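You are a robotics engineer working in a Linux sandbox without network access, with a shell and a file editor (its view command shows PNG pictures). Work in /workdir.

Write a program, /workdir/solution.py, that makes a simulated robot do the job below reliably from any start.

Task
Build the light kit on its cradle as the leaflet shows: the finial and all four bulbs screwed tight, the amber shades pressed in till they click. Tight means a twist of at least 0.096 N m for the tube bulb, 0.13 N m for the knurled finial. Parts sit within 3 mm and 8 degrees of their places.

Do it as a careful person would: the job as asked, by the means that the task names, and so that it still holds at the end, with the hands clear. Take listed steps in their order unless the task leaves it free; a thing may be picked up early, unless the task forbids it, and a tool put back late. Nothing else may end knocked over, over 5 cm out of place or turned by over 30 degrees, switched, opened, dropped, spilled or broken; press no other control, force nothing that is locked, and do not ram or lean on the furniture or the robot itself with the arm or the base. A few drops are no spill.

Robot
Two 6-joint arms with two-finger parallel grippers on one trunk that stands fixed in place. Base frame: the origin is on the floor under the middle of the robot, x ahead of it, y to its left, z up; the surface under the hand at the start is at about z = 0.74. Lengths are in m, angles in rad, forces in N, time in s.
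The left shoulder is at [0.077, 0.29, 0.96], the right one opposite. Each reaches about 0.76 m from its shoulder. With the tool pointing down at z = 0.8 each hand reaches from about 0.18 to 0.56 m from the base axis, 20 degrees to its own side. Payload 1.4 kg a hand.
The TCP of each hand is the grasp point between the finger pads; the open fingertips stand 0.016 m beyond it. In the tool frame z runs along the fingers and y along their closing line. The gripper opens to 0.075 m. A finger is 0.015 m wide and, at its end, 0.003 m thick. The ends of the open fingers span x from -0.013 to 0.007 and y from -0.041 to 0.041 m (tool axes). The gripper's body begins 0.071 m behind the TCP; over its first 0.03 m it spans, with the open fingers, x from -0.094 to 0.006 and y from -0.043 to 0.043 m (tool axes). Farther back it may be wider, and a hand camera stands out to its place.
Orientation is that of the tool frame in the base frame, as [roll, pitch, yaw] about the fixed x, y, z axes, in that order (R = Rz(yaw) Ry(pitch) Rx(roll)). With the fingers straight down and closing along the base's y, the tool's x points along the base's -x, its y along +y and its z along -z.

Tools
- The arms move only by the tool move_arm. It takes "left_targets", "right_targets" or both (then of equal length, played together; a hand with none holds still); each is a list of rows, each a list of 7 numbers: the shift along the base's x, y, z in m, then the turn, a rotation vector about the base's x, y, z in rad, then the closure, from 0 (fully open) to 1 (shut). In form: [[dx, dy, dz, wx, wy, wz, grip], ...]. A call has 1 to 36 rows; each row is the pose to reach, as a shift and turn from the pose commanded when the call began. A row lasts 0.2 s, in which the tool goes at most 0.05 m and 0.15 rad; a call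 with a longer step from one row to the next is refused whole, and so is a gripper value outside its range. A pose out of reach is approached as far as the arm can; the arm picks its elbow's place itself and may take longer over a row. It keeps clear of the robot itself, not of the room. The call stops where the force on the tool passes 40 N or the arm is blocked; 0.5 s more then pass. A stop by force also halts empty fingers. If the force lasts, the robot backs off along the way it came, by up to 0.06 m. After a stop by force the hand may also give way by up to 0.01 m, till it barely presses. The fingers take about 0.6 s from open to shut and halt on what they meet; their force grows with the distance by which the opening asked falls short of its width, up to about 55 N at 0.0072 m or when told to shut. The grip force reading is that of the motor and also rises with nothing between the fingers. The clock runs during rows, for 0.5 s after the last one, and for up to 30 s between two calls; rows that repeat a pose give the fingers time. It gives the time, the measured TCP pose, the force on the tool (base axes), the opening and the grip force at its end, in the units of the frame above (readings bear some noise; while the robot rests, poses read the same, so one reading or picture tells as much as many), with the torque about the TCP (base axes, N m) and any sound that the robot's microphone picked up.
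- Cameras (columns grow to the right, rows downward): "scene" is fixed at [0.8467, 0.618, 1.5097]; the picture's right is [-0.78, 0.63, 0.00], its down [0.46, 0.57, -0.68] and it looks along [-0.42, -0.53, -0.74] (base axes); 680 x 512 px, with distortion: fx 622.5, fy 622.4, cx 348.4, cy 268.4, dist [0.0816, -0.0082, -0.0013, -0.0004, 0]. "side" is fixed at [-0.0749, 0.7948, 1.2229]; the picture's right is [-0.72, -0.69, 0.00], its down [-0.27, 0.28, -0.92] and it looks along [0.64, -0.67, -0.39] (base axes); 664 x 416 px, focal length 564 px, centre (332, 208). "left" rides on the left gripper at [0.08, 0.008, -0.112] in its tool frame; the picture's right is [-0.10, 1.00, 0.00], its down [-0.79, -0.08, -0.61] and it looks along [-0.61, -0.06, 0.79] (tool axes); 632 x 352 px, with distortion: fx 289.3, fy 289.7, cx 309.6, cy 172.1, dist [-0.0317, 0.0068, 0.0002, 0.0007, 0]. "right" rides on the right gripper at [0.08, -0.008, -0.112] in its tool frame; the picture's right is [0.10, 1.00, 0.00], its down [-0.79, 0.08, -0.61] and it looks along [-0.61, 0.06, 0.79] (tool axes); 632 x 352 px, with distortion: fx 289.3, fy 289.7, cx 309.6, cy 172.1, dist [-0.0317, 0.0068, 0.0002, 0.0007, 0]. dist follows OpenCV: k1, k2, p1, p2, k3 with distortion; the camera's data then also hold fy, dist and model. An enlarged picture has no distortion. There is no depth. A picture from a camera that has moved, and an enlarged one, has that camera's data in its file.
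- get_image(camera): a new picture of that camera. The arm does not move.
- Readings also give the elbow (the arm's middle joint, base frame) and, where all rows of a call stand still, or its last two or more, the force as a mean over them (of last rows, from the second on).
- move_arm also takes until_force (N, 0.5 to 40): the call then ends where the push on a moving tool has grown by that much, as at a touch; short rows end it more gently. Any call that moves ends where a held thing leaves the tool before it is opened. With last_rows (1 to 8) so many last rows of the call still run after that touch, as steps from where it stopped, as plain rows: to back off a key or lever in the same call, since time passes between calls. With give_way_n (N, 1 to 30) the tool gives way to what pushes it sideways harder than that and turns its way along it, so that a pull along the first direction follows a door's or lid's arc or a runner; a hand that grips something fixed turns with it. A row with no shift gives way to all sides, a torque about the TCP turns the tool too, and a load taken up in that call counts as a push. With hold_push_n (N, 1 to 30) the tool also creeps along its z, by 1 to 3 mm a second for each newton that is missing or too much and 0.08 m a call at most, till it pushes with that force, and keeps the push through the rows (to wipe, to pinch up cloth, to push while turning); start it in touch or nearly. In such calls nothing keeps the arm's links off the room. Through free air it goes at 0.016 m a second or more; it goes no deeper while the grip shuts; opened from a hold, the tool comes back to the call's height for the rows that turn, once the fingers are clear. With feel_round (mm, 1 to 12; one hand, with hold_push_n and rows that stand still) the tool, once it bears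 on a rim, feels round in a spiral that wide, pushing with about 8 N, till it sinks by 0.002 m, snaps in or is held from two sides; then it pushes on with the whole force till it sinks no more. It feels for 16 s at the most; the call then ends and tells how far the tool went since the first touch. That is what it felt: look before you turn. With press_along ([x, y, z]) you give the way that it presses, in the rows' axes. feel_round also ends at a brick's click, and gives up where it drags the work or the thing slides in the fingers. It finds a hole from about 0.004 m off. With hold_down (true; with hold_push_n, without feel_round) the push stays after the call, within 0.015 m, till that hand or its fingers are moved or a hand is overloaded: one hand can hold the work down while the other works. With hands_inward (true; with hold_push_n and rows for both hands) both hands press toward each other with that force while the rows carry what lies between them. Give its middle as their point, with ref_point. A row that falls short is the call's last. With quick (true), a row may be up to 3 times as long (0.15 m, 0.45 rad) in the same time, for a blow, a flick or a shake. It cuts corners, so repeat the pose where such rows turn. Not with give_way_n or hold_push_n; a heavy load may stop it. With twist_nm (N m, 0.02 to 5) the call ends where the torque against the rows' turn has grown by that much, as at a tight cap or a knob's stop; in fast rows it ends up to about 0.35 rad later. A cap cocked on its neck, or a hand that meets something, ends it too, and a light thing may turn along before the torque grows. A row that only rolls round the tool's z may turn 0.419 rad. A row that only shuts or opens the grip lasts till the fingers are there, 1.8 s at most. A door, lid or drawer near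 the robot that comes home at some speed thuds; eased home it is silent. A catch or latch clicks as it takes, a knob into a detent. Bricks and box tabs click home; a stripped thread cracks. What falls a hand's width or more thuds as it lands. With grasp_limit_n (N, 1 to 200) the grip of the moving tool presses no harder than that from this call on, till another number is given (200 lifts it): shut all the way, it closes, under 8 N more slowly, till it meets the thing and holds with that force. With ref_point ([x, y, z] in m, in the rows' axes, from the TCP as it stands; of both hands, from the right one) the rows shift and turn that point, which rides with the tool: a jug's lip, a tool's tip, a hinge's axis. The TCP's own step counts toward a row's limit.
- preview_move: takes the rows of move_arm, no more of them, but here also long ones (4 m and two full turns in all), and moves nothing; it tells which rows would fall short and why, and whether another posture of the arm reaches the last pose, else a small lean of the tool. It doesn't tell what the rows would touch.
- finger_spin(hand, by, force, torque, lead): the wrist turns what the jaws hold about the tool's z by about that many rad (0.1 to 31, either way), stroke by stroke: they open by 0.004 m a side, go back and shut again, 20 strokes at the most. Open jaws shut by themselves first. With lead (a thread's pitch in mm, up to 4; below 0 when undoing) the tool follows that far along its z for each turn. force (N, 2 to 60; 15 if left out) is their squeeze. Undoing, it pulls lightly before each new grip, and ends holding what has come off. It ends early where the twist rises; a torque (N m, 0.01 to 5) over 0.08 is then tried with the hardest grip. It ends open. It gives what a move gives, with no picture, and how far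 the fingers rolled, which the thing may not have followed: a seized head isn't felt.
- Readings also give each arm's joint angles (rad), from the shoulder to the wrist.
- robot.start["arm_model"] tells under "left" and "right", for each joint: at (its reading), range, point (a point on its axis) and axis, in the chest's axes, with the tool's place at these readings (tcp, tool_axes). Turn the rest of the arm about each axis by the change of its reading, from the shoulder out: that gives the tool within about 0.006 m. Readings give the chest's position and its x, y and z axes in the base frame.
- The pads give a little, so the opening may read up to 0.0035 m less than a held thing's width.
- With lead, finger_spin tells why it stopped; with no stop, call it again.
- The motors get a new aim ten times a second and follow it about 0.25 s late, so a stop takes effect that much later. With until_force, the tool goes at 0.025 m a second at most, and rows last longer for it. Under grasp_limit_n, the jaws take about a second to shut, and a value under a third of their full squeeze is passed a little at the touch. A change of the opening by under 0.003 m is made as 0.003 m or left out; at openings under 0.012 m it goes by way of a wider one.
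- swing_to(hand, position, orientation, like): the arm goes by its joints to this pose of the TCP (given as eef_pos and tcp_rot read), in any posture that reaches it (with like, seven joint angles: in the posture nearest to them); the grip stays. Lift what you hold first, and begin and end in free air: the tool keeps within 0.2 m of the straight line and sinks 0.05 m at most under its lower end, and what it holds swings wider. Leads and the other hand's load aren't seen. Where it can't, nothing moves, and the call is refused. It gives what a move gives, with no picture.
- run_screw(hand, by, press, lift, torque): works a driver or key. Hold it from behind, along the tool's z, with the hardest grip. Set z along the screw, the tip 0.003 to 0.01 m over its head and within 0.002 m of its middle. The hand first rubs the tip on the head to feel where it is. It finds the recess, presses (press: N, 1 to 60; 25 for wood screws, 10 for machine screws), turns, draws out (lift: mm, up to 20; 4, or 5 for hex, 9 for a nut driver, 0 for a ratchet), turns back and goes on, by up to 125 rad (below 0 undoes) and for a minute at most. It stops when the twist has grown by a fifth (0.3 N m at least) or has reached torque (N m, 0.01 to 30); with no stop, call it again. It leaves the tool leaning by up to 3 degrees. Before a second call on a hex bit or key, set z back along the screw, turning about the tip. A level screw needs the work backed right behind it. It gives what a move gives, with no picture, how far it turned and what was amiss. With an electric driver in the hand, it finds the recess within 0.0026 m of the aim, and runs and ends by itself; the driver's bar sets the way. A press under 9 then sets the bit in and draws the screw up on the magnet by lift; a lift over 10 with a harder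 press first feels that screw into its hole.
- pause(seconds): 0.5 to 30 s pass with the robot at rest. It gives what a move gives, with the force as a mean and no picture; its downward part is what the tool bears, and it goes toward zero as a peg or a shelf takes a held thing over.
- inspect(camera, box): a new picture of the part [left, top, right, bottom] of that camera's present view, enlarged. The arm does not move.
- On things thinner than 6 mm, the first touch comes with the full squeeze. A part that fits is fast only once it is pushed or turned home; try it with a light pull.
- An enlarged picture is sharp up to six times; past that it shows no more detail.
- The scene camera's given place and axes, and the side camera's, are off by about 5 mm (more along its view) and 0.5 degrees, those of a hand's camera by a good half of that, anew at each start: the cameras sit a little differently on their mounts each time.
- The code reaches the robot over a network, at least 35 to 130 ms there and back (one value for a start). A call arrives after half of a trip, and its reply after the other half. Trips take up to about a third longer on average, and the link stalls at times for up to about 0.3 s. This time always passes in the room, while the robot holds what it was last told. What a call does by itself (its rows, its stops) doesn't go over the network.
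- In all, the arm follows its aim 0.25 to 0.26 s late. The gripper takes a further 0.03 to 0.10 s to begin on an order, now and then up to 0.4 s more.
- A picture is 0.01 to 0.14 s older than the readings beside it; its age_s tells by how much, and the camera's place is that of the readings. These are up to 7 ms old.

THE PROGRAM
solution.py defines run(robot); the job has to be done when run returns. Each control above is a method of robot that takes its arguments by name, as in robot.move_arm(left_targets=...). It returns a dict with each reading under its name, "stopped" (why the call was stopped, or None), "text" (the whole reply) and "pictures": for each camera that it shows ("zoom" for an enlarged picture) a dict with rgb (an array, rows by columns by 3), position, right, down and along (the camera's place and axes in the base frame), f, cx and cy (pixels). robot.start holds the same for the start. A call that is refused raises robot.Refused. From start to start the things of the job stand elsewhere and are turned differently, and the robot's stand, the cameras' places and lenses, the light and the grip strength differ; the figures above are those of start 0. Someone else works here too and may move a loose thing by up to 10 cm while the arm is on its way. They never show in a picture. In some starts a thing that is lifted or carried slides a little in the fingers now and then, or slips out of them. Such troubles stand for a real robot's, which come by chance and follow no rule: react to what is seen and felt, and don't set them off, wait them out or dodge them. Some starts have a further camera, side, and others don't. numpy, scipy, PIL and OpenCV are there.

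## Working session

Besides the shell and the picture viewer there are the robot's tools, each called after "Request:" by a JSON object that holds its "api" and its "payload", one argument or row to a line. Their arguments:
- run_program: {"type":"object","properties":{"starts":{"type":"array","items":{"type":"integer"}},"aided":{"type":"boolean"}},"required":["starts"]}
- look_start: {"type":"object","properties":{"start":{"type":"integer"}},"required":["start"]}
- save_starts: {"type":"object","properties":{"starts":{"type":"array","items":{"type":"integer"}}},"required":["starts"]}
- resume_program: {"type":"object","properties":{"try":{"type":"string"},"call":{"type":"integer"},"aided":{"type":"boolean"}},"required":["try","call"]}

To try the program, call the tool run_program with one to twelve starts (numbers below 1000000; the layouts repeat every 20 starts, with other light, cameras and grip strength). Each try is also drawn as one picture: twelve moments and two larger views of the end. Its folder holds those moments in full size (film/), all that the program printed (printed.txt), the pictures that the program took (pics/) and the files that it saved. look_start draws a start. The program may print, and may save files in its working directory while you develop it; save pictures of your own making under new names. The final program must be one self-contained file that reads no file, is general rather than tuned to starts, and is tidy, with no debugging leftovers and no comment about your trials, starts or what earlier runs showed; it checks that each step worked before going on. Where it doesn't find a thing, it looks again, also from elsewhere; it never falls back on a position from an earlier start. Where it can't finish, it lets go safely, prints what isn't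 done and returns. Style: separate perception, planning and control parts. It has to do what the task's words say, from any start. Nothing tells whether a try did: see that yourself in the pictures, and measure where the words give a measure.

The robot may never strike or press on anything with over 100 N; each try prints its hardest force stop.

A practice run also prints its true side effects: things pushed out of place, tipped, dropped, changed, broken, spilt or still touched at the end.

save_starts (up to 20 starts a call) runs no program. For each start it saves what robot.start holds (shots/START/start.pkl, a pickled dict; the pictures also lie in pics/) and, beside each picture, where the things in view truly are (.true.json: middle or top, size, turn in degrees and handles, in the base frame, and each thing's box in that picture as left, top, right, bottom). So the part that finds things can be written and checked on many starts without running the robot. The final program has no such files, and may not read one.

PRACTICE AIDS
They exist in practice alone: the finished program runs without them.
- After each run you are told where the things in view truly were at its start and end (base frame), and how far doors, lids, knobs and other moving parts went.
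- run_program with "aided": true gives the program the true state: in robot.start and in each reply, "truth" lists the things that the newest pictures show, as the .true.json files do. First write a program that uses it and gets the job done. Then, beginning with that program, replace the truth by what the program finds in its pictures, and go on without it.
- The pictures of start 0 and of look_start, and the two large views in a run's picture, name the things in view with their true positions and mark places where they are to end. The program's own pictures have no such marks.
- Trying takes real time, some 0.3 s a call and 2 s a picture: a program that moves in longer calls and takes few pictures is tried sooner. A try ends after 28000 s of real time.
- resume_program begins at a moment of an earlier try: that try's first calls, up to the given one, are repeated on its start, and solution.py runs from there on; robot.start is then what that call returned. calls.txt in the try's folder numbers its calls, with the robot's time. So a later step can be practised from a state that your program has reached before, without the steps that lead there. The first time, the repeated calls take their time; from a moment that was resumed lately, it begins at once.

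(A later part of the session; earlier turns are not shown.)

```bash
cd /workdir && cat dev/s7_job.py
```

```text
# ============================================================================
# The job
# ============================================================================


class Job:
    """Takes the steps of the leaflet one by one, checks each, and mends what goes wrong."""
    ATTEMPTS = 7
    PARKING = dict(left=(0.27, 0.48, 1.02), right=(0.27, -0.42, 1.02))     # in the base frame
    SURVEY = np.array([(x, y, 0) for x in (-0.1, 0.03) for y in (0, 0.22, -0.22)])

    def __init__(self, robot):
        self.robot, self.scene = robot, Scene(robot)
        self.hands = {name: Hand(robot, self.scene, name) for name in self.scene.arms}
        self.hand = self.hands["left"]      # the one at work
        self.calibrated = []
        self.todo = leaflet()
        self.setbacks = 0           # at the present place
        self.way_back = None        # how to put the carried part back where it was taken

    # ---- getting to know the scene

    def park(self, hand):
        goal = self.scene.base.pose @ pose(hand_axes(0, 0), self.PARKING[hand.name])
        if norm(gap(hand.pose, goal)[:3]) > 0.06:
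            hand.travel(goal)

    def use(self, arm):
        """Puts an arm to work, and the other one out of its way."""
        self.park(next(hand for hand in self.hands.values() if hand.arm is not arm))
        self.hand = self.hands[arm.name]
        if self.scene.things and arm not in self.calibrated:
            self.calibrate(arm)

    def calibrate(self, arm):
        """Learns how an arm, its fingers and its camera differ from their readings."""
        views = [viewpoint(arm, np.zeros(3), swing) for swing in (0, 0.6, -0.6)]
        for index, view in enumerate(view for view in views if view is not None):
            self.hand.travel(view)
            self.scene.look(arm, self.scene.things[0])
            for width in (0.022, 0.045, 0.075) * (index == 0):
                self.hand.open(width)
                self.scene.look_at_fingers(arm)
        self.calibrated.append(arm)
        DEV.say('mount', gap(arm.given_mount, arm.camera.local) * 1000)  # DEV

    def watch(self, spot, swing=0.0):
        """Brings a hand's camera over a spot; tells whether one gets there."""
        for arm in sorted(self.scene.arms.values(), key=lambda a: a is not self.hand.arm):
            if viewpoint(arm, spot, swing) is not None:
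                self.use(arm)
                self.hand.travel(viewpoint(arm, spot, swing))
                return True
        return False

    def find_kit(self):
        for swing, side in itertools.product((0, 0.5), (0.15, -0.15, 0.45, -0.45)):
            if self.watch(np.array([0, side, 0]), swing) and self.scene.find_kit(self.hand.arm):
                return
        raise Setback("the kit isn't to be seen")

    def find_parts(self, place):
        """Looks round till all parts are accounted for; one that went missing may also have fallen onto a place."""
        lost = self.scene.lost
        hints = [Solid(place.kind, place.at(height)) for height in (place.rest, *place.entries)
                 if any(norm((spot - place.foot)[:2]) < 0.03 for spot in lost)]
        for swing, spot in itertools.product((0, 0.6, -0.6), [*lost, *self.SURVEY]):
            if self.scene.missing() and self.watch(spot, swing):
                self.scene.discover(self.hand.arm, bool(lost or swing), hints)
        self.scene.lost = []
        DEV.missing(self)  # DEV

    # ---- bringing a part to its place

    def check_sight(self, part, look):
        """Looks at a part; fails if it isn't there."""
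        if not look(self.hand.arm, part):
            DEV.tell('unseen', part)  # DEV
            self.scene.forget(part)
            raise Setback(f"the {part.kind} isn't where it should be")
        DEV.tell('seen', part)  # DEV

    def grip(self, part, plan, look):
        """Closes the fingers round a part; `look` finds it anew and tells whether it is there."""
        hand, above = self.hand, plan.hold.rise(part.pose)

        def grasp(rise):
            return shifted(plan.hold.tool(part.pose, plan.take_spin), UP * rise)

        hand.set_opening(open_width(part.kind))
        hand.travel(grasp(above))
        self.check_sight(part, look)
        if self.scene.lost and not self.setbacks:
            raise Setback("a part has been moved")
        hand.settle(grasp(above), 3 * MM, 6 * MM)
        hand.glide(grasp(7 * MM), until_force=8)
        self.check_sight(part, look)
        DEV.say('line', gap(hand.pose, grasp(7 * MM)) * 1000)  # DEV
        if norm(gap(hand.pose, grasp(7 * MM))[:3]) > 12 * MM:
            raise Setback(f"the {hand.name} hand is off its line")
        hand.settle(grasp(0), 1.5 * MM, 1.5 * MM)
        hand.squeeze(part.kind)

    def take(self, part, plan):
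        """Picks a part up, and checks that it hasn't slid in the fingers."""
        hand = self.hand
        self.grip(part, plan, self.scene.look_at_loose)
        self.way_back = spare_place(part.kind, part.pose), plan.hold, plan.take_spin
        self.scene.attach(hand.arm, part, plan.hold.height)
        hand.part = part
        hand.glide(shifted(hand.pose, UP * 40 * MM))
        DEV.lifted(self)  # DEV
        self.scene.look_at_held(hand.arm, part)
        DEV.tell('held', part)  # DEV
        if norm(carry(part.local, UP * plan.hold.height) - UP * plan.hold.setback) > 7 * MM:
            raise Setback(f"the {part.kind} slid in the fingers")

    def insert(self, place, hold, spin):
        """Carries the part over a place and lowers it there, looking before each narrow passage.

        Its distance from the camera is what is least sure, so further tries aim a little nearer or farther.
        """
        hand, part = self.hand, self.hand.part
        outward = unit(hold.tool(place.home, spin)[:3, 0] * (-1, -1, 0))

        def at(height, aim=0.0):
            return hold.carrying(part, shifted(place.at(height), outward * aim), spin)

        hand.travel(at(place.entries[0] + 30 * MM))
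        for entry, floor in zip(place.entries, [*place.entries[1:] + 15 * MM, place.rest]):
            for aim in np.array([0, -1.5, 0, -3, 1.5]) * MM:
                for rise, sideways in ((10 * MM, 2 * MM), (5 * MM, 0.9 * MM)):
                    self.scene.look_at_held(hand.arm, part)
                    hand.settle(at(entry + rise, aim), sideways, 3 * MM)
                DEV.tell('over', part)  # DEV
                hand.lower(at(floor - 6 * MM, aim))
                DEV.tell('down', part)  # DEV
                if place.rest - 3.5 * MM < part.foot[2] < floor + (3.5 if tilt_of(place.home) < 0.1 else 9) * MM:
                    break
                hand.glide(at(entry + 10 * MM))
            else:
                raise Setback(f"the {part.kind} doesn't go down onto the {place.name}")

    def release(self, place):
        """Lets go of the carried part, backs off, and checks that it sits at a place, or looks where it has toppled."""
        hand, part, on_kit = self.hand, self.hand.part, place in self.todo
        hand.open(open_width(part.kind))
        part.put(place.at(place.rest), spread((0.5, 0.5, 1.5) if on_kit else (2, 2, 0.3), 0.5))
        hand.glide(shifted(hand.pose, UP * 25 * MM))
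        if part.shape.flat and not part.upright:
            self.scene.forget(part)
            return self.find_parts(self.todo[0])
        self.check_sight(part, self.scene.look_at_mounted if on_kit else self.scene.look_at_loose)
        if part.foot[2] > place.rest + 2.5 * MM:
            raise Setback(f"the {part.kind} sits too high")

    def pull_out(self, kind, wanted):
        """Drags a flat part of some kind into the open, if one has less room than is wanted; tells whether it did."""
        for part in self.scene.loose(kind):
            lies_flat = part.shape.flat and part.plumb and abs(part.shape.lowest(part.pose)) < 3 * MM
            if lies_flat and (found := plan_drag(self.scene, part, wanted)):
                (arm, touch, way), planned = found, part.middle
                DEV.say('PLAN drag', arm.name, (part.middle * 1000).round(), way * 1000, 'yaw %.0f lean %.0f' % (yaw_of(touch) / DEG, np.arccos(-touch[2, 2]) / DEG))  # DEV
                self.use(arm)
                self.hand.set_opening(0)
                self.hand.travel(shifted(touch, UP * 45 * MM))
                self.check_sight(part, self.scene.look_at_loose)
                self.hand.drag(shifted(touch, part.middle - planned), way)
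                self.scene.forget(part)
                self.find_parts(self.todo[0])
                return True
        return False

    def next_move(self, place):
        """Finds, and if need be makes room for, the next move toward filling a place; as plan_supply gives it."""
        self.pull_out(place.kind, 2 * MM)
        for _ in range(3):
            for margin in (3 * MM, MM):
                if found := plan_supply(self.scene, place, self.hand.arm, margin):
                    return found
            if not self.pull_out(place.kind, 25 * MM):
                break
        if found := plan_clearing(self.scene, place.kind):
            return found
        for part in self.scene.loose(place.kind):
            self.scene.forget(part)
        raise Setback(f"no {place.kind} is within reach")

    def supply(self, place):
        """Brings a loose part to a place, if need be by way of spots where it is turned or changes hands; gives it."""
        for part in self.scene.loose(place.kind):
            if part.upright and norm(part.foot - place.at(place.rest)[:3, 3]) < 3 * MM:
                return part
        for _ in range(6):
            part, goal, plan = self.next_move(place)
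            DEV.plan(part, goal, plan)  # DEV
            self.use(plan.arm)
            self.take(part, plan)
            screwed = goal is place and place.kind in THREADS
            self.insert(goal, plan.hold, plan.sweep[1] if screwed else plan.put_spin)
            if screwed:
                self.hand.turn_screw(place, plan.sweep[0], push=2)
            self.release(goal)
            if goal is place:
                return part
        raise Setback(f"the {place.kind} didn't get to its place")

    # ---- making it fast

    def regrip(self, place):
        """Grips the part at a place in the way that is best for working on it; gives that plan."""
        plan = plan_work(self.scene, place, self.hand.arm, 3 * MM) or plan_work(self.scene, place, self.hand.arm, MM)
        if not plan:
            raise Setback(f"the {place.name} is out of reach")
        DEV.plan(place.part, place, plan)  # DEV
        self.use(plan.arm)
        self.grip(place.part, plan, self.scene.look_at_mounted)
        return plan

    def screw_down(self, place):
        """Turns a threaded part, stroke by stroke, till it is both down and tight.

        The joints' friction shows in the twist, so it has to be far over what is tight once, or well over it twice.
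        """
        plan, part = self.regrip(place), place.part
        hand, (pitch, tight) = self.hand, THREADS[place.kind]

        def grasp(spin):
            return plan.hold.tool(pose(p=part.foot), spin)

        turns, proof = 2 + 1.5 * (part.foot[2] - place.foot[2]) / pitch, 0
        for _ in range(2 + int(2 * np.pi * turns / np.ptp(plan.sweep))):
            twist = hand.tighten(place, plan.sweep[0]) if hand.turn_screw(place, plan.sweep[0]) else 0
            DEV.say('stroke', (plan.sweep[1] - yaw_of(hand.pose)) // DEG, 'twist %.2f %.2f' % (hand.twist, twist), 'w %.1f' % (hand.arm.opening * 1000), end=' ')  # DEV
            hand.open(open_width(part.kind))
            part.put(place.at(part.foot[2]), spread((0.2, 0.2, 1.5), 0.3))
            hand.follow(grasp(np.linspace(yaw_of(hand.pose), plan.sweep[1], 3 + int(np.ptp(plan.sweep) / 0.13))[1:]))
            self.scene.look(hand.arm, part)
            print('z %.1f sup %.2f' % (part.foot[2] * 1000, part.support))  # DEV
            proof = (twist > tight + 0.1) * (proof + 1 + (twist > tight + 0.2))
            if proof >= 2 and part.foot[2] < place.foot[2] + min(0.6 * proof, 2.6) * MM:
                return
            hand.settle(grasp(plan.sweep[1]), 1.5 * MM, 2 * MM)
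            hand.squeeze(part.kind)
        raise Setback(f"the {place.name} doesn't get tight")

    def press_home(self, place):
        """Presses a shade into its cup, harder each time, till it clicks."""
        self.regrip(place)
        hand, clicked = self.hand, False
        for force in (24, 30, 36):
            hand.press(force)
            clicked = "snap" in hand.heard or "click" in hand.heard
            if clicked:
                break
        hand.open(open_width(place.kind))
        hand.glide(shifted(hand.pose, UP * 25 * MM))
        self.scene.look_at_mounted(hand.arm, place.part)
        DEV.tell('pressed', place.part)  # DEV
        if not clicked:
            raise Setback(f"the {place.name} doesn't click")

    # ---- the whole

    def recover(self):
        """Gets the hand empty and clear after a setback."""
        hand, way_back, self.way_back = self.hand, self.way_back, None
        if hand.part and hand.holds(hand.part.kind):
            if way_back:
                self.insert(*way_back)
                self.release(way_back[0])
                return
            hand.lower(shifted(hand.pose, -UP * hand.part.shape.lowest(hand.part.pose)))
        if hand.part:
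            self.scene.forget(hand.part)
        hand.open(min(max(hand.arm.opening + 2 * FINGER_ROOM, 0.03), 0.075) if hand.closure == 1 else hand.arm.opening)
        hand.glide(shifted(hand.pose, UP * 40 * MM))

    def fill(self, place):
        if not self.scene.things:
            self.find_kit()
        supplied = place.part in self.scene.things
        if self.scene.lost or not (supplied or self.scene.loose(place.kind)):
            self.find_parts(place)
        if place not in self.todo: raise Setback('skipped')  # DEV
        if not supplied:
            place.part = self.supply(place)
            place.part.mounted = True
        if place.kind in THREADS:
            self.screw_down(place)
        elif place.kind == "shade":
            self.press_home(place)

    def attempt(self, step, *arguments):
        """Takes a step; tells whether it went well."""
        try:
            step(*arguments)
            return True
        except (Setback, self.robot.Refused) as trouble:
            print("Setback:", trouble)
            return False

    def work(self):
        while self.todo and self.setbacks < self.ATTEMPTS:
            if self.attempt(self.fill, self.todo[0]):
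                print("Done:", self.todo.pop(0).name)
                self.setbacks = 0
                DEV.save(self)  # DEV
                if DEV.enough(self): return  # DEV
            else:
                self.setbacks += 1
                DEV.setback(self)  # DEV
                self.scene.belief.loosen(self.scene.base.slot, spread((1, 1, 0), (0, 0, 0.2)))  # the board may have slid
                any(self.attempt(self.recover) for _ in range(3))
        for hand in self.hands.values():
            self.attempt(self.park, hand)
        print("Not done: " + ", ".join(place.name for place in self.todo) if self.todo else "The light kit is built.")


def run(robot):
    return DEV.run(robot)  # DEV
    Job(robot).work()
```

```bash
cd /workdir && cat dev/s4_belief.py
```

```text
# ============================================================================
# Perception: what the program believes about the kit, the parts and the arms
# ============================================================================
# All poses from here on are in the kit's frame, in which the board's top is z = 0.


def spread(shift_mm, turn_degrees):
    """Standard deviations of a pose; each argument is one number or three."""
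    return np.r_[np.broadcast_to(shift_mm, 3) * MM, np.broadcast_to(turn_degrees, 3) * DEG]


class Belief:
    """The joint covariance of small corrections to a set of frames."""

    def __init__(self):
        self.frames, self.cov = [], np.zeros((0, 0))

    def enrol(self, frame, sigma):
        self.frames.append(frame)
        self.cov = block_diag(self.cov, np.diag(np.square(sigma)))
        return np.arange(len(self.cov) - len(sigma), len(self.cov))

    def fade(self, slot, sigma, kept=0.0):
        """Forgets all but the share `kept` of what is known about some corrections."""
        self.cov[slot] *= kept
        self.cov[:, slot] *= kept
        self.loosen(slot, sigma * np.sqrt(1 - kept ** 2))

    def loosen(self, slot, sigma):
        self.cov[slot, slot] += np.square(sigma)

    def refresh(self):
        for frame in self.frames:
            frame.refresh()

    def correct(self, step):
        for frame in self.frames:
            frame.correct(step[frame.slot])
            frame.refresh()


class Frame:
    """An uncertain pose within a parent frame; its corrections turn it about the point `pivot`."""

    def __init__(self, belief, parent, local, sigma, pivot=(0, 0, 0)):
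        self.belief, self.parent, self.local, self.pivot = belief, parent, local, pivot
        self.slot = belief.enrol(self, sigma)
        self.refresh()

    @property
    def above(self):
        return np.eye(4) if self.parent is None else self.parent.pose

    def refresh(self):
        self.pose = self.above @ self.local

    def correct(self, step):
        self.local = shifted(hinge(carry(self.local, self.pivot), step[3:]) @ self.local, step[:3])

    def own_twists(self):
        return twist_map(self.above[:3, :3], carry(self.pose, self.pivot))

    def twists(self):
        """How the frame moves with each of the belief's corrections."""
        result = np.zeros((6, len(self.belief.cov))) if self.parent is None else self.parent.twists()
        result[:, self.slot] = self.own_twists()
        return result

    def put(self, at, sigma, parent=None, pivot=(0, 0, 0)):
        """Starts afresh from the pose `at`."""
        self.parent, self.pivot = parent, pivot
        self.local = inv(self.above) @ at
        self.belief.fade(self.slot, sigma)
        self.belief.refresh()


class Thing(Frame, Solid):
    """A solid whose pose is estimated. `support` is the share of its outline that the last look confirmed."""

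    def __init__(self, belief, kind, at, sigma):
        Solid.__init__(self, kind, at)
        Frame.__init__(self, belief, None, at, sigma)
        self.support, self.mounted = np.nan, False


class BoardFrame(Frame, Board):
    """The board, which may lie a little off its usual place under the kit."""


class Joints(Frame):
    """The tool's pose as the motors read it, corrected for each joint's offset, sag, play and drift."""
    PLAY = 0.004
    DRIFT = np.array([1.0, 1.0, 1.0, 2.0, 2.0, 2.0]) * 0.001
    SAG = np.array([0, 0, 0, 0.012, 0.025, 0])

    def __init__(self, belief, parent, linkage):
        self.linkage, self.angles, self.slack = linkage, linkage.rest, np.zeros(6)
        self.reading, self.terms = linkage.home, np.zeros((4, 6))
        self.terms[1] = self.SAG
        self.factors = np.array([np.ones(6), linkage.loads(self.angles), self.slack, np.ones(6)])
        sigma = np.r_[np.full(6, 0.025), 0.002 + self.SAG / 2, np.full(6, 0.002), self.DRIFT]
        super().__init__(belief, parent, linkage.home, sigma)

    @property
    def errors(self):
        return (self.factors * self.terms).sum(0)

    def read(self, angles, reading):
        travel, self.angles, self.reading = angles - self.angles, angles, reading
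        self.slack = np.clip(self.slack + 2 * travel / self.PLAY, -1, 1)
        self.factors[1:3] = self.linkage.loads(angles), self.slack
        kept = 0.97 * np.exp(-np.abs(travel).sum())
        self.terms[3] *= kept
        self.belief.fade(self.slot[-6:], self.DRIFT, kept)
        self.belief.refresh()

    def refresh(self):
        true, self.points, self.axes = self.linkage.forward(self.angles + self.errors)
        self.local = true @ inv(self.linkage.forward(self.angles)[0]) @ self.reading
        super().refresh()

    def correct(self, step):
        self.terms += step.reshape(4, 6)

    def own_twists(self):
        screws = twist_map(self.above[:3, :3], self.above[:3, 3]) @ np.c_[np.cross(self.points, self.axes), self.axes].T
        return np.hstack([screws * factor for factor in self.factors])


def read_tool(reply, name):
    return pose(Rotation.from_euler("xyz", reply[name + "_tcp_rot"]).as_matrix(), reply[name + "_eef_pos"])


class Arm:
    """Where an arm's fingers and its camera truly are."""

    def __init__(self, belief, base, name, start):
        chest = pose(nearest_rotation(np.array(start["chest axes"]).T), start["chest position"])
        self.name, self.linkage = name, Linkage(start["arm_model"][name], chest)
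        self.given_mount = inv(read_tool(start, name)) @ View(start["pictures"][name]).pose
        self.foot = Frame(belief, base, np.eye(4), spread(5, 0.9), self.linkage.points[0])
        self.joints = Joints(belief, self.foot, self.linkage)
        self.tool = Frame(belief, self.joints, np.eye(4), spread(3, 2.5))
        self.camera = Frame(belief, self.tool, self.given_mount, spread(4, 0.3))
        self.read(start)

    def read(self, reply):
        self.opening = reply[self.name + "_grip_width"]
        self.joints.read(np.array(reply[self.name + "_joint angles"])[Linkage.JOINTS], read_tool(reply, self.name))

    def read_view(self, view):
        self.joints.read(self.joints.angles, view.pose @ inv(self.given_mount))

    def lose_faith(self):
        """Becomes less sure of what has been learnt about the arm's joints."""
        self.foot.belief.loosen(self.foot.slot, spread(2, 0.3))
        self.foot.belief.loosen(self.joints.slot, np.outer([0.005, 0, 0, 0.015], [1, 1, 1, 2, 2, 2]).ravel())

    @property
    def shoulder(self):
        return carry(self.foot.pose, self.linkage.points[0])

    def angles_for(self, tools):
        """The joint readings at a stack of true tool poses, leaving out sag; and the elbow's bend."""
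        angles, bend = self.linkage.inverse(inv(self.foot.pose) @ tools @ inv(self.tool.local))
        return angles - self.joints.terms[0], bend - self.joints.terms[0, 2]

    def commands_for(self, tools, forces):
        """The poses to command so that the soft arm stands at true tool poses while forces act on the tool."""
        offsets, sag = self.joints.terms[:2]
        commands = []
        for tool, force, angles in zip(tools, forces, self.angles_for(tools)[0]):
            give = sag * self.linkage.loads(angles) + \
                (sag + 1 / Linkage.STIFFNESS) * self.linkage.torques(angles, force @ self.foot.pose[:3, :3])
            error = self.linkage.forward(angles + offsets)[0] @ inv(self.linkage.forward(angles - give)[0])
            commands.append(inv(self.foot.pose @ error) @ tool @ inv(self.tool.local))
        return commands


@dataclass
class Sight:
    """A view, the frame of its camera, some bodies, and a function that predicts their outline in it."""
    view: View
    camera: Frame
    bodies: list
    predict: callable


def match_outline(sight, cov, narrowing):
    """Finds the edges near one sight's outline.

    Gives, for each body seen: the body, its twists against the camera, the information
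    matrix and vector about that twist, and how well each of its points was confirmed.
    """
    view = sight.view
    view.pose = sight.camera.pose
    outline = sight.predict(view)
    if not len(outline):
        return []
    pull = view.pull(outline.points, outline.normals)
    lever, f = np.c_[pull, np.cross(outline.points, pull)], view.f[0]
    twists = {k: sight.bodies[k].twists() - sight.camera.twists() for k in np.unique(outline.owner)}
    doubt = np.zeros(len(outline))
    for k, twist in twists.items():
        own = outline.owner == k
        doubt[own] = np.sqrt(((lever[own] @ (twist @ cov @ twist.T)) * lever[own]).sum(1))
    tolerance = 1 + 0.2 * MM * norm(pull)
    reach = np.maximum(np.minimum(3 * doubt, 0.048 * f) * narrowing, 2 * tolerance)
    offset, weight = find_edges(view, outline, np.minimum(reach, 16))
    confirmed = np.minimum(2 * weight, 1) * (np.abs(offset) < reach / 2)
    weight = 0.4 * weight * (reach <= 16) / (1 + (4 * offset / reach) ** 2)
    matches = []
    for k, twist in twists.items():
        own = outline.owner == k
        weighted = lever[own].T * weight[own] * np.clip(5 * confirmed[own].mean() - 0.75, 0, 1)
        middle = outline.points[own].mean(0)
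        misfit = twist_map(np.eye(3), middle) @ np.c_[np.diag(spread(0.12, 0.2)), np.r_[0.003 * (middle - view.eye), 0, 0, 0]]
        soften = np.linalg.inv(np.eye(6) + weighted @ lever[own] @ misfit @ misfit.T)
        matches.append((sight.bodies[k], twist, soften @ weighted @ lever[own], soften @ weighted @ offset[own],
                        confirmed[own]))
    return matches


def fit(belief, sights, rounds=8):
    """Corrects the belief till the outlines lie on the pictures' edges; tells how well each body was confirmed."""
    prior, total = np.linalg.inv(belief.cov), np.zeros(len(belief.cov))
    for narrowing in np.geomspace(1, 0.1, rounds):
        information, vector, confirmed = prior.copy(), -prior @ total, {}
        for sight in sights:
            for body, twist, matrix, pull, marks in match_outline(sight, belief.cov, narrowing):
                used = np.flatnonzero(twist.any(0))
                information[np.ix_(used, used)] += twist[:, used].T @ matrix @ twist[:, used]
                vector += twist.T @ pull
                confirmed[body] = np.r_[confirmed.get(body, []), marks]
        step = np.linalg.solve(information, vector)
        belief.correct(step)
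        total += step
    cov = np.linalg.inv(information)
    belief.cov = (cov + cov.T) / 2
    return confirmed


def snap(belief, sight, lose_faith):
    """Where the outline's place in the picture is too uncertain for `fit`, moves it as a whole onto the best edges.

    The sight's first body stands for all of them. Calls `lose_faith` first if they lie much farther off than expected.
    """
    view = sight.view
    view.pose = sight.camera.pose
    outline = sight.predict(view)
    if len(outline) < 15:
        return
    point = outline.points[norm(outline.pixels - outline.pixels.mean(0)).argmin()]
    pull = view.pull(np.array([point, point]), np.eye(2))
    lever = np.c_[pull, np.cross(point, pull)] @ (sight.bodies[0].twists() - sight.camera.twists())
    doubt = lever @ belief.cov @ lever.T
    shift = best_shift(view, outline, doubt)
    DEV.snapped(shift, doubt)  # DEV
    if shift @ np.linalg.solve(doubt + 4 * np.eye(2), shift) > 9:
        lose_faith()
        doubt = lever @ belief.cov @ lever.T
    if np.trace(doubt) > 3 ** 2:
        belief.correct(belief.cov @ lever.T @ np.linalg.solve(doubt + np.eye(2), shift))


KIT = [("body", 0 * UP), ("stud", 0 * UP)] + [("socket", spot) for spot in SOCKET_SPOTS]


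class Scene:
    """The kit, its parts and the two arms, kept up to date from readings and pictures."""
    FIXED = spread(0.05, 0.05)
    AHEAD = np.array([0.5, 0, 0.74 - TABLE])    # the frame's origin in the base frame, till the kit is found

    def __init__(self, robot):
        self.robot, self.belief = robot, Belief()
        self.base = Frame(self.belief, None, pose(p=-self.AHEAD), self.FIXED)
        self.arms = {name: Arm(self.belief, self.base, name, robot.start) for name in ("left", "right")}
        self.board = BoardFrame(self.belief, None, np.eye(4), spread((0.5, 0.5, 0.05), (0.02, 0.02, 0.1)))
        self.things = []
        self.lost = []      # spots near which a part went missing

    def add(self, kind, at, sigma):
        self.things.append(Thing(self.belief, kind, at, sigma))
        return self.things[-1]

    def forget(self, part):
        if part in self.things:
            self.things.remove(part)
            self.lost += [part.middle * (1, 1, 0)] * (part.kind in PARTS)

    def loose(self, kind):
        return [thing for thing in self.things if thing.kind == kind and not thing.mounted]

    def attach(self, arm, part, height):
        """Lets a part ride with the fingers, which have centred it at some height above its foot."""
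        local, pivot = inv(arm.tool.pose) @ part.pose, UP * height
        local = hinge(carry(local, pivot), between(local[:3, 2], unit(local[:3, 2] * (1, 0, 1)))) @ local
        local = shifted(local, -carry(local, pivot) * (0, 1, 0))
        part.put(arm.tool.pose @ local, spread((0.7, 0.4, 0.7), (0.4, 1.5, 0.4)), arm.tool, pivot)

    def without(self, part):
        return [thing for thing in self.things if thing is not part]

    def missing(self):
        """The kinds of which not all parts are accounted for."""
        return [kind for kind, count in PARTS.items() if sum(thing.kind == kind for thing in self.things) < count]

    def read(self, reply):
        for arm in self.arms.values():
            arm.read(reply)

    def hidden(self, view, points):
        return np.any([hand_cover(arm.tool.pose, arm.opening)(view, points) for arm in self.arms.values()], 0)

    def picture(self, arm, box=None):
        reply = self.robot.get_image(camera=arm.name) if box is None else \
            self.robot.inspect(camera=arm.name, box=[int(side) for side in box])
        view = View(next(iter(reply["pictures"].values())))
        view.call = self.robot.calls  # DEV
        arm.read_view(view)
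        view.pose = arm.camera.pose
        return view

    def close_up(self, arm, view, points):
        """An enlarged picture of the part of `view` that shows some points."""
        pixels = view.project(points)
        half = np.clip((np.ptp(pixels, axis=0) / view.size).max() * 0.7, 0.1, 0.5) * view.size
        middle = np.clip((pixels.min(0) + pixels.max(0)) / 2, half, view.size - half)
        return self.picture(arm, np.r_[middle - half, middle + half])

    def sight(self, arm, view, bodies):
        return Sight(view, arm.camera, bodies,
                     lambda seen: predict_outline(seen, bodies, self.things, self.board, self.hidden))

    def rate(self, view, solid, motions, others, slack=0.5 * MM):
        """How well a view shows a solid, up to 1, after each of a stack of motions; about 0.08 is mere chance."""
        blur = max(1.5, slack * view.f[0] / norm(solid.middle - view.eye))
        strides = np.round((carry(motions, solid.middle) - solid.middle) / (9 * MM)) * 9 * MM
        hits, points = np.zeros((2, len(motions)))
        for stride in np.unique(strides, axis=0):
            own, near = (strides == stride).all(1), Solid(solid.kind, shifted(solid.pose, stride))
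            outline = predict_outline(view, [near], others + [near], self.board, self.hidden, spacing=4.0)
            hits[own], points[own] = sharpness(view, outline, motions[own] @ pose(p=-stride), blur, solid.shape.clear)
        return 0.08 + (hits - 0.08 * points) / (points.max() + 10)

    def track(self, view, part, motions):
        """Moves a part by the one of some motions after which the view shows it clearly better, if there is one."""
        if self.in_view(view, part, self.without(part)) < 0.1:
            return
        travel = norm(carry(motions, part.points) - part.points).mean(1)
        scores = self.rate(view, part, motions, self.without(part)) - travel - 0.3 * norm(rotvec(motions[:, :3, :3]))
        DEV.sought(part, scores, travel < 1.5 * MM, motions)  # DEV
        if scores.max() > scores[travel < 1.5 * MM].max() + 0.03:
            part.put(motions[scores.argmax()] @ part.pose, spread(1.2, 1.5), part.parent, part.pivot)

    def align(self, arm, views, part=None):
        """Fits everything to some views that were taken from one place."""
        sights = [self.sight(arm, view, [self.board] + self.things) for view in views]
        confirmed = fit(self.belief, sights)
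        for thing in self.things:
            marks = confirmed.get(thing, [])
            thing.support = np.mean(marks) if len(marks) >= 15 else np.nan
        DEV.looked(self, arm, sights, confirmed, part)  # DEV
        for view in views:
            view.pose = arm.camera.pose

    def in_view(self, view, solid, others):
        """The share of a solid's outline that a view can show."""
        whole = predict_outline(view, [solid], [solid], self.board, margin=-2000)
        return len(predict_outline(view, [solid], others + [solid], self.board, self.hidden)) / max(len(whole), 1)

    def look(self, arm, part=None, motions=None):
        """Fits everything to a new picture, and to an enlarged one of a part, which may have made one of `motions`."""
        views = [self.picture(arm)]
        standing = [thing for thing in self.things if not thing.parent]
        snap(self.belief, self.sight(arm, views[0], [self.board] + standing), arm.lose_faith)
        views[0].pose = arm.camera.pose
        if motions is not None:
            self.track(views[0], part, motions)
        if part is not None:
            views.append(self.close_up(arm, views[0], part.points))
        self.align(arm, views, part)
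        return views[0]

    def audit(self, arm, view):
        """Forgets the loose things that the last look didn't confirm and an enlarged picture doesn't show either."""
        for thing in [t for t in self.things if t.support < 0.15 and not (t.mounted or t.parent)]:
            if self.in_view(view, thing, self.without(thing)) > 0.6:
                seen = self.close_up(arm, view, thing.points)
                score = self.rate(seen, thing, shifts_within(3 * MM, 0.5 * MM), self.without(thing)).max()
                DEV.say('audit', thing.kind, thing.foot * 1000, 'sup %.2f score %.2f' % (thing.support, score))  # DEV
                if score < 0.14:
                    self.forget(thing)

    def look_at_loose(self, arm, part):
        """Looks at a loose part, which may have been nudged; tells whether it is there."""
        self.belief.loosen(part.slot, spread((0.5, 0.5, 0.1), 0.1 if part.plumb else 1))
        self.audit(arm, self.look(arm, part, shifts_within(8 * MM, MM)))
        return part in self.things and not part.support < 0.2

    def look_at_mounted(self, arm, part):
        """Looks at a part on the kit, which may sit higher or lower than thought; tells whether it is there."""
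        self.belief.loosen(part.slot, spread((0.1, 0.1, 0.5), 0.1))
        self.look(arm, part, pose(p=np.outer(np.arange(-8, 30, 0.5) * MM, UP)))
        return not part.support < 0.2

    def look_at_held(self, arm, part):
        """Looks at a part between the fingers, which may have slid or tipped there."""
        tool = arm.tool.pose
        self.belief.loosen(part.slot, spread((0.4, 0.1, 0.4), (0.1, 0.6, 0.1)))
        self.look(arm, part, np.array([hinge(tool[:3, 3], tool[:3, 1] * tilt * DEG) @ pose(p=-UP * slide * MM)
                                       for tilt in range(-18, 19, 2) for slide in range(-6, 33)]))

    def look_at_fingers(self, arm):
        """Finds out more about where the hand's camera sits against its fingers."""
        view = self.picture(arm)
        tips = carry(arm.tool.pose, np.array([(0, -45, 16), (0, 45, 16), (-35, 0, -24)]) * MM)
        sights = [Sight(seen, arm.camera, [arm.tool], lambda v: finger_outline(v, arm.tool.pose, arm.opening))
                  for seen in (view, self.close_up(arm, view, tips))]
        fit(self.belief, sights)

    def find_kit(self, arm):
        """Looks for the kit and, if it is in view, makes its frame that of the scene."""
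        view = self.picture(arm)
        mask = open_parts(view, [], self.hidden)
        bodies, scores = scan(view, mask, mask, "body", [np.eye(4)], ((-0.25, -0.6), (0.3, 0.6)), lambda spots: 0)
        best, kit, shifts = 0, None, shifts_within(30 * MM, 3 * MM)
        for yaw in np.arange(-45, 45, 3) * DEG:
            guess = bodies[scores.argmax()] @ pose(turn(yaw * UP))
            solids = [Solid(kind, guess @ pose(p=spot)) for kind, spot in KIT]
            fits = likeness(view, predict_outline(view, solids, solids, Board(guess), spacing=6.0), shifts, 2.5, mask)
            if fits.max() > best:
                best, kit = fits.max(), shifts[fits.argmax()] @ guess
        DEV.say('kit', scores.max(), best, kit[:3, 3] + self.AHEAD, rotvec(kit[:3, :3]) / DEG)  # DEV
        if best < 0.15:
            return False
        self.base.put(inv(kit) @ self.base.pose, spread((25, 25, 8), (0.3, 0.3, 4)), pivot=kit[:3, 3] + self.AHEAD)
        kit_things = [self.add(kind, pose(p=spot), self.FIXED) for kind, spot in KIT]
        for thing in kit_things:
            thing.mounted = True
        self.look(arm)
        self.look(arm, kit_things[0])
        if np.nanmean([0] + [thing.support for thing in kit_things]) > 0.3:
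            return True
        self.things = []
        self.base.put(pose(p=-self.AHEAD), self.FIXED)
        return False

    @staticmethod
    def has_room(spot, radius, solids):
        """Whether a circle on the ground is free of the lower parts of some solids."""
        for solid in solids:
            rings = carry(solid.pose, np.outer(np.linspace(0, solid.shape.height, 5), UP))
            if (norm((rings - spot)[:, :2]) < radius + solid.shape.radius)[rings[:, 2] < 0.035].any():
                return False
        return True

    def refine(self, view, guesses, fallen):
        """The solid that a view shows best near some guesses, and how well its outline is seen.

        One that has `fallen` may lean on something.
        """
        patch, stay = Patch(view, self.board, open_parts(view, self.things, self.hidden)), np.eye(4)[None]

        def edges(solid, motions, size):
            return self.rate(view, solid, motions, self.things, 2 * MM * size)

        def judged(solid, handicap=0.0):
            outline = predict_outline(view, [solid], self.things + [solid], self.board, self.hidden)
            blur = max(1.5, MM * view.f[0] / norm(solid.middle - view.eye))
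            score = edges(solid, stay, 0.2)[0] + likeness(view, outline, stay, blur)[0]
            DEV.say('   lean' if handicap else '   rival', solid.kind, (solid.foot * 1000).round(), solid.axis, '%.2f %.2f' % (score, patch.share(solid, stay)[0]))  # DEV
            return score + patch.share(solid, stay)[0] - handicap, score, solid

        def leaning(solid):
            level = solid.shape.lowest(solid.pose)
            solid = climb(solid, level, spread(4, 12), (1, 0.8, 0.6, 0.4), lambda s, motions, _: patch.share(s, motions))
            return climb(solid, level, spread(2.5, 5), (1, 0.7, 0.4, 0.2),
                         lambda s, motions, size: edges(s, motions, size) + patch.share(s, motions))

        results = [judged(climb(guess, guess.shape.lowest(guess.pose), spread((2.5, 2.5, 0), (0, 0, 6)),
                                (1, 0.6, 0.3, 0.15), edges)) for guess in guesses]
        results += [judged(leaning(result[2]), 0.1) for result in sorted(results, key=lambda r: -r[0])[:2 * fallen]]
        return max(results, key=lambda result: result[0])[:0:-1]

    def confirm(self, arm, view, guesses, fallen):
        """Takes an enlarged picture of some rival guesses; if it bears one out, adds that part to the scene."""
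        seen = self.close_up(arm, view, np.vstack([guess.points for guess in guesses]))
        guess, score = self.refine(seen, guesses, fallen)
        if score < 0.38:
            return False
        known, stand, spot = list(self.things), None, guess.middle * (1, 1, 0)
        if guess.kind in STANDS and not fallen and self.has_room(spot, 0, self.loose(STANDS[guess.kind])):
            stand = self.add(STANDS[guess.kind], pose(p=spot), spread((3, 3, 0.1), 0.1))
        part = self.add(guess.kind, guess.pose, self.FIXED)
        if abs(guess.axis[2]) > np.cos(2 * DEG):
            ground = spot + UP * guess.shape.lowest(guess.pose)
            part.put(guess.shape.resting(ground, np.pi * (guess.axis[2] < 0)), spread((3, 3, 0.5), 0.1))
        else:
            part.put(guess.pose, spread((3, 3, 1.5), 4), pivot=UP * guess.shape.height / 2)
        self.align(arm, [seen], part)
        DEV.tell('   fitted', part)  # DEV
        if stand:
            stand.put(pose(p=part.foot * (1, 1, 0)), spread((1, 1, 0.1), 0.1))
        if not part.support > 0.45:
            self.things = known
        return part in self.things

    def discover(self, arm, fallen, hints):
        """Adds the missing parts that the camera sees: on the ground, where they may have `fallen`, or as some hints."""
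        view = self.look(arm)
        self.audit(arm, view)
        for hint in hints:
            if hint.kind in self.missing() and self.rate(view, hint, shifts_within(2 * MM, MM), self.things).max() > 0.14:
                self.confirm(arm, view, [hint], fallen)
        mask = open_parts(view, self.things, self.hidden)
        strange, region = strange_parts(view, self.board, mask), GROUND if fallen else (BOARD.min(0), BOARD.max(0))
        guesses = Guesses({kind: scan(view, mask, strange, kind, rest_poses(kind, fallen), region, self.board.level)
                           for kind in self.missing()})
        refuted = 0
        while refuted < 6 and (rivals := guesses.rivals(view, self.missing())):
            obstacles = [thing for thing in self.things if thing.kind not in STANDS.values()]
            possible = [guess for guess in rivals if self.has_room(guess.middle, 0.3 * guess.shape.radius, obstacles)
                        and self.in_view(view, guess, self.things) > (0.4 if fallen else 0.6)]
            DEV.say('rivals', len(rivals), len(possible), '%.2f' % guesses.scores.max())  # DEV
            if possible and possible[0] is rivals[0] and self.confirm(arm, view, possible, fallen):
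                guesses.explain(view, open_parts(view, self.things[-1:], self.hidden))
                guesses.drop(self.things[-1])
            else:
                refuted += rivals[0] in possible
                for guess in possible if rivals[0] in possible else rivals[:1]:
                    guesses.drop(guess)
```

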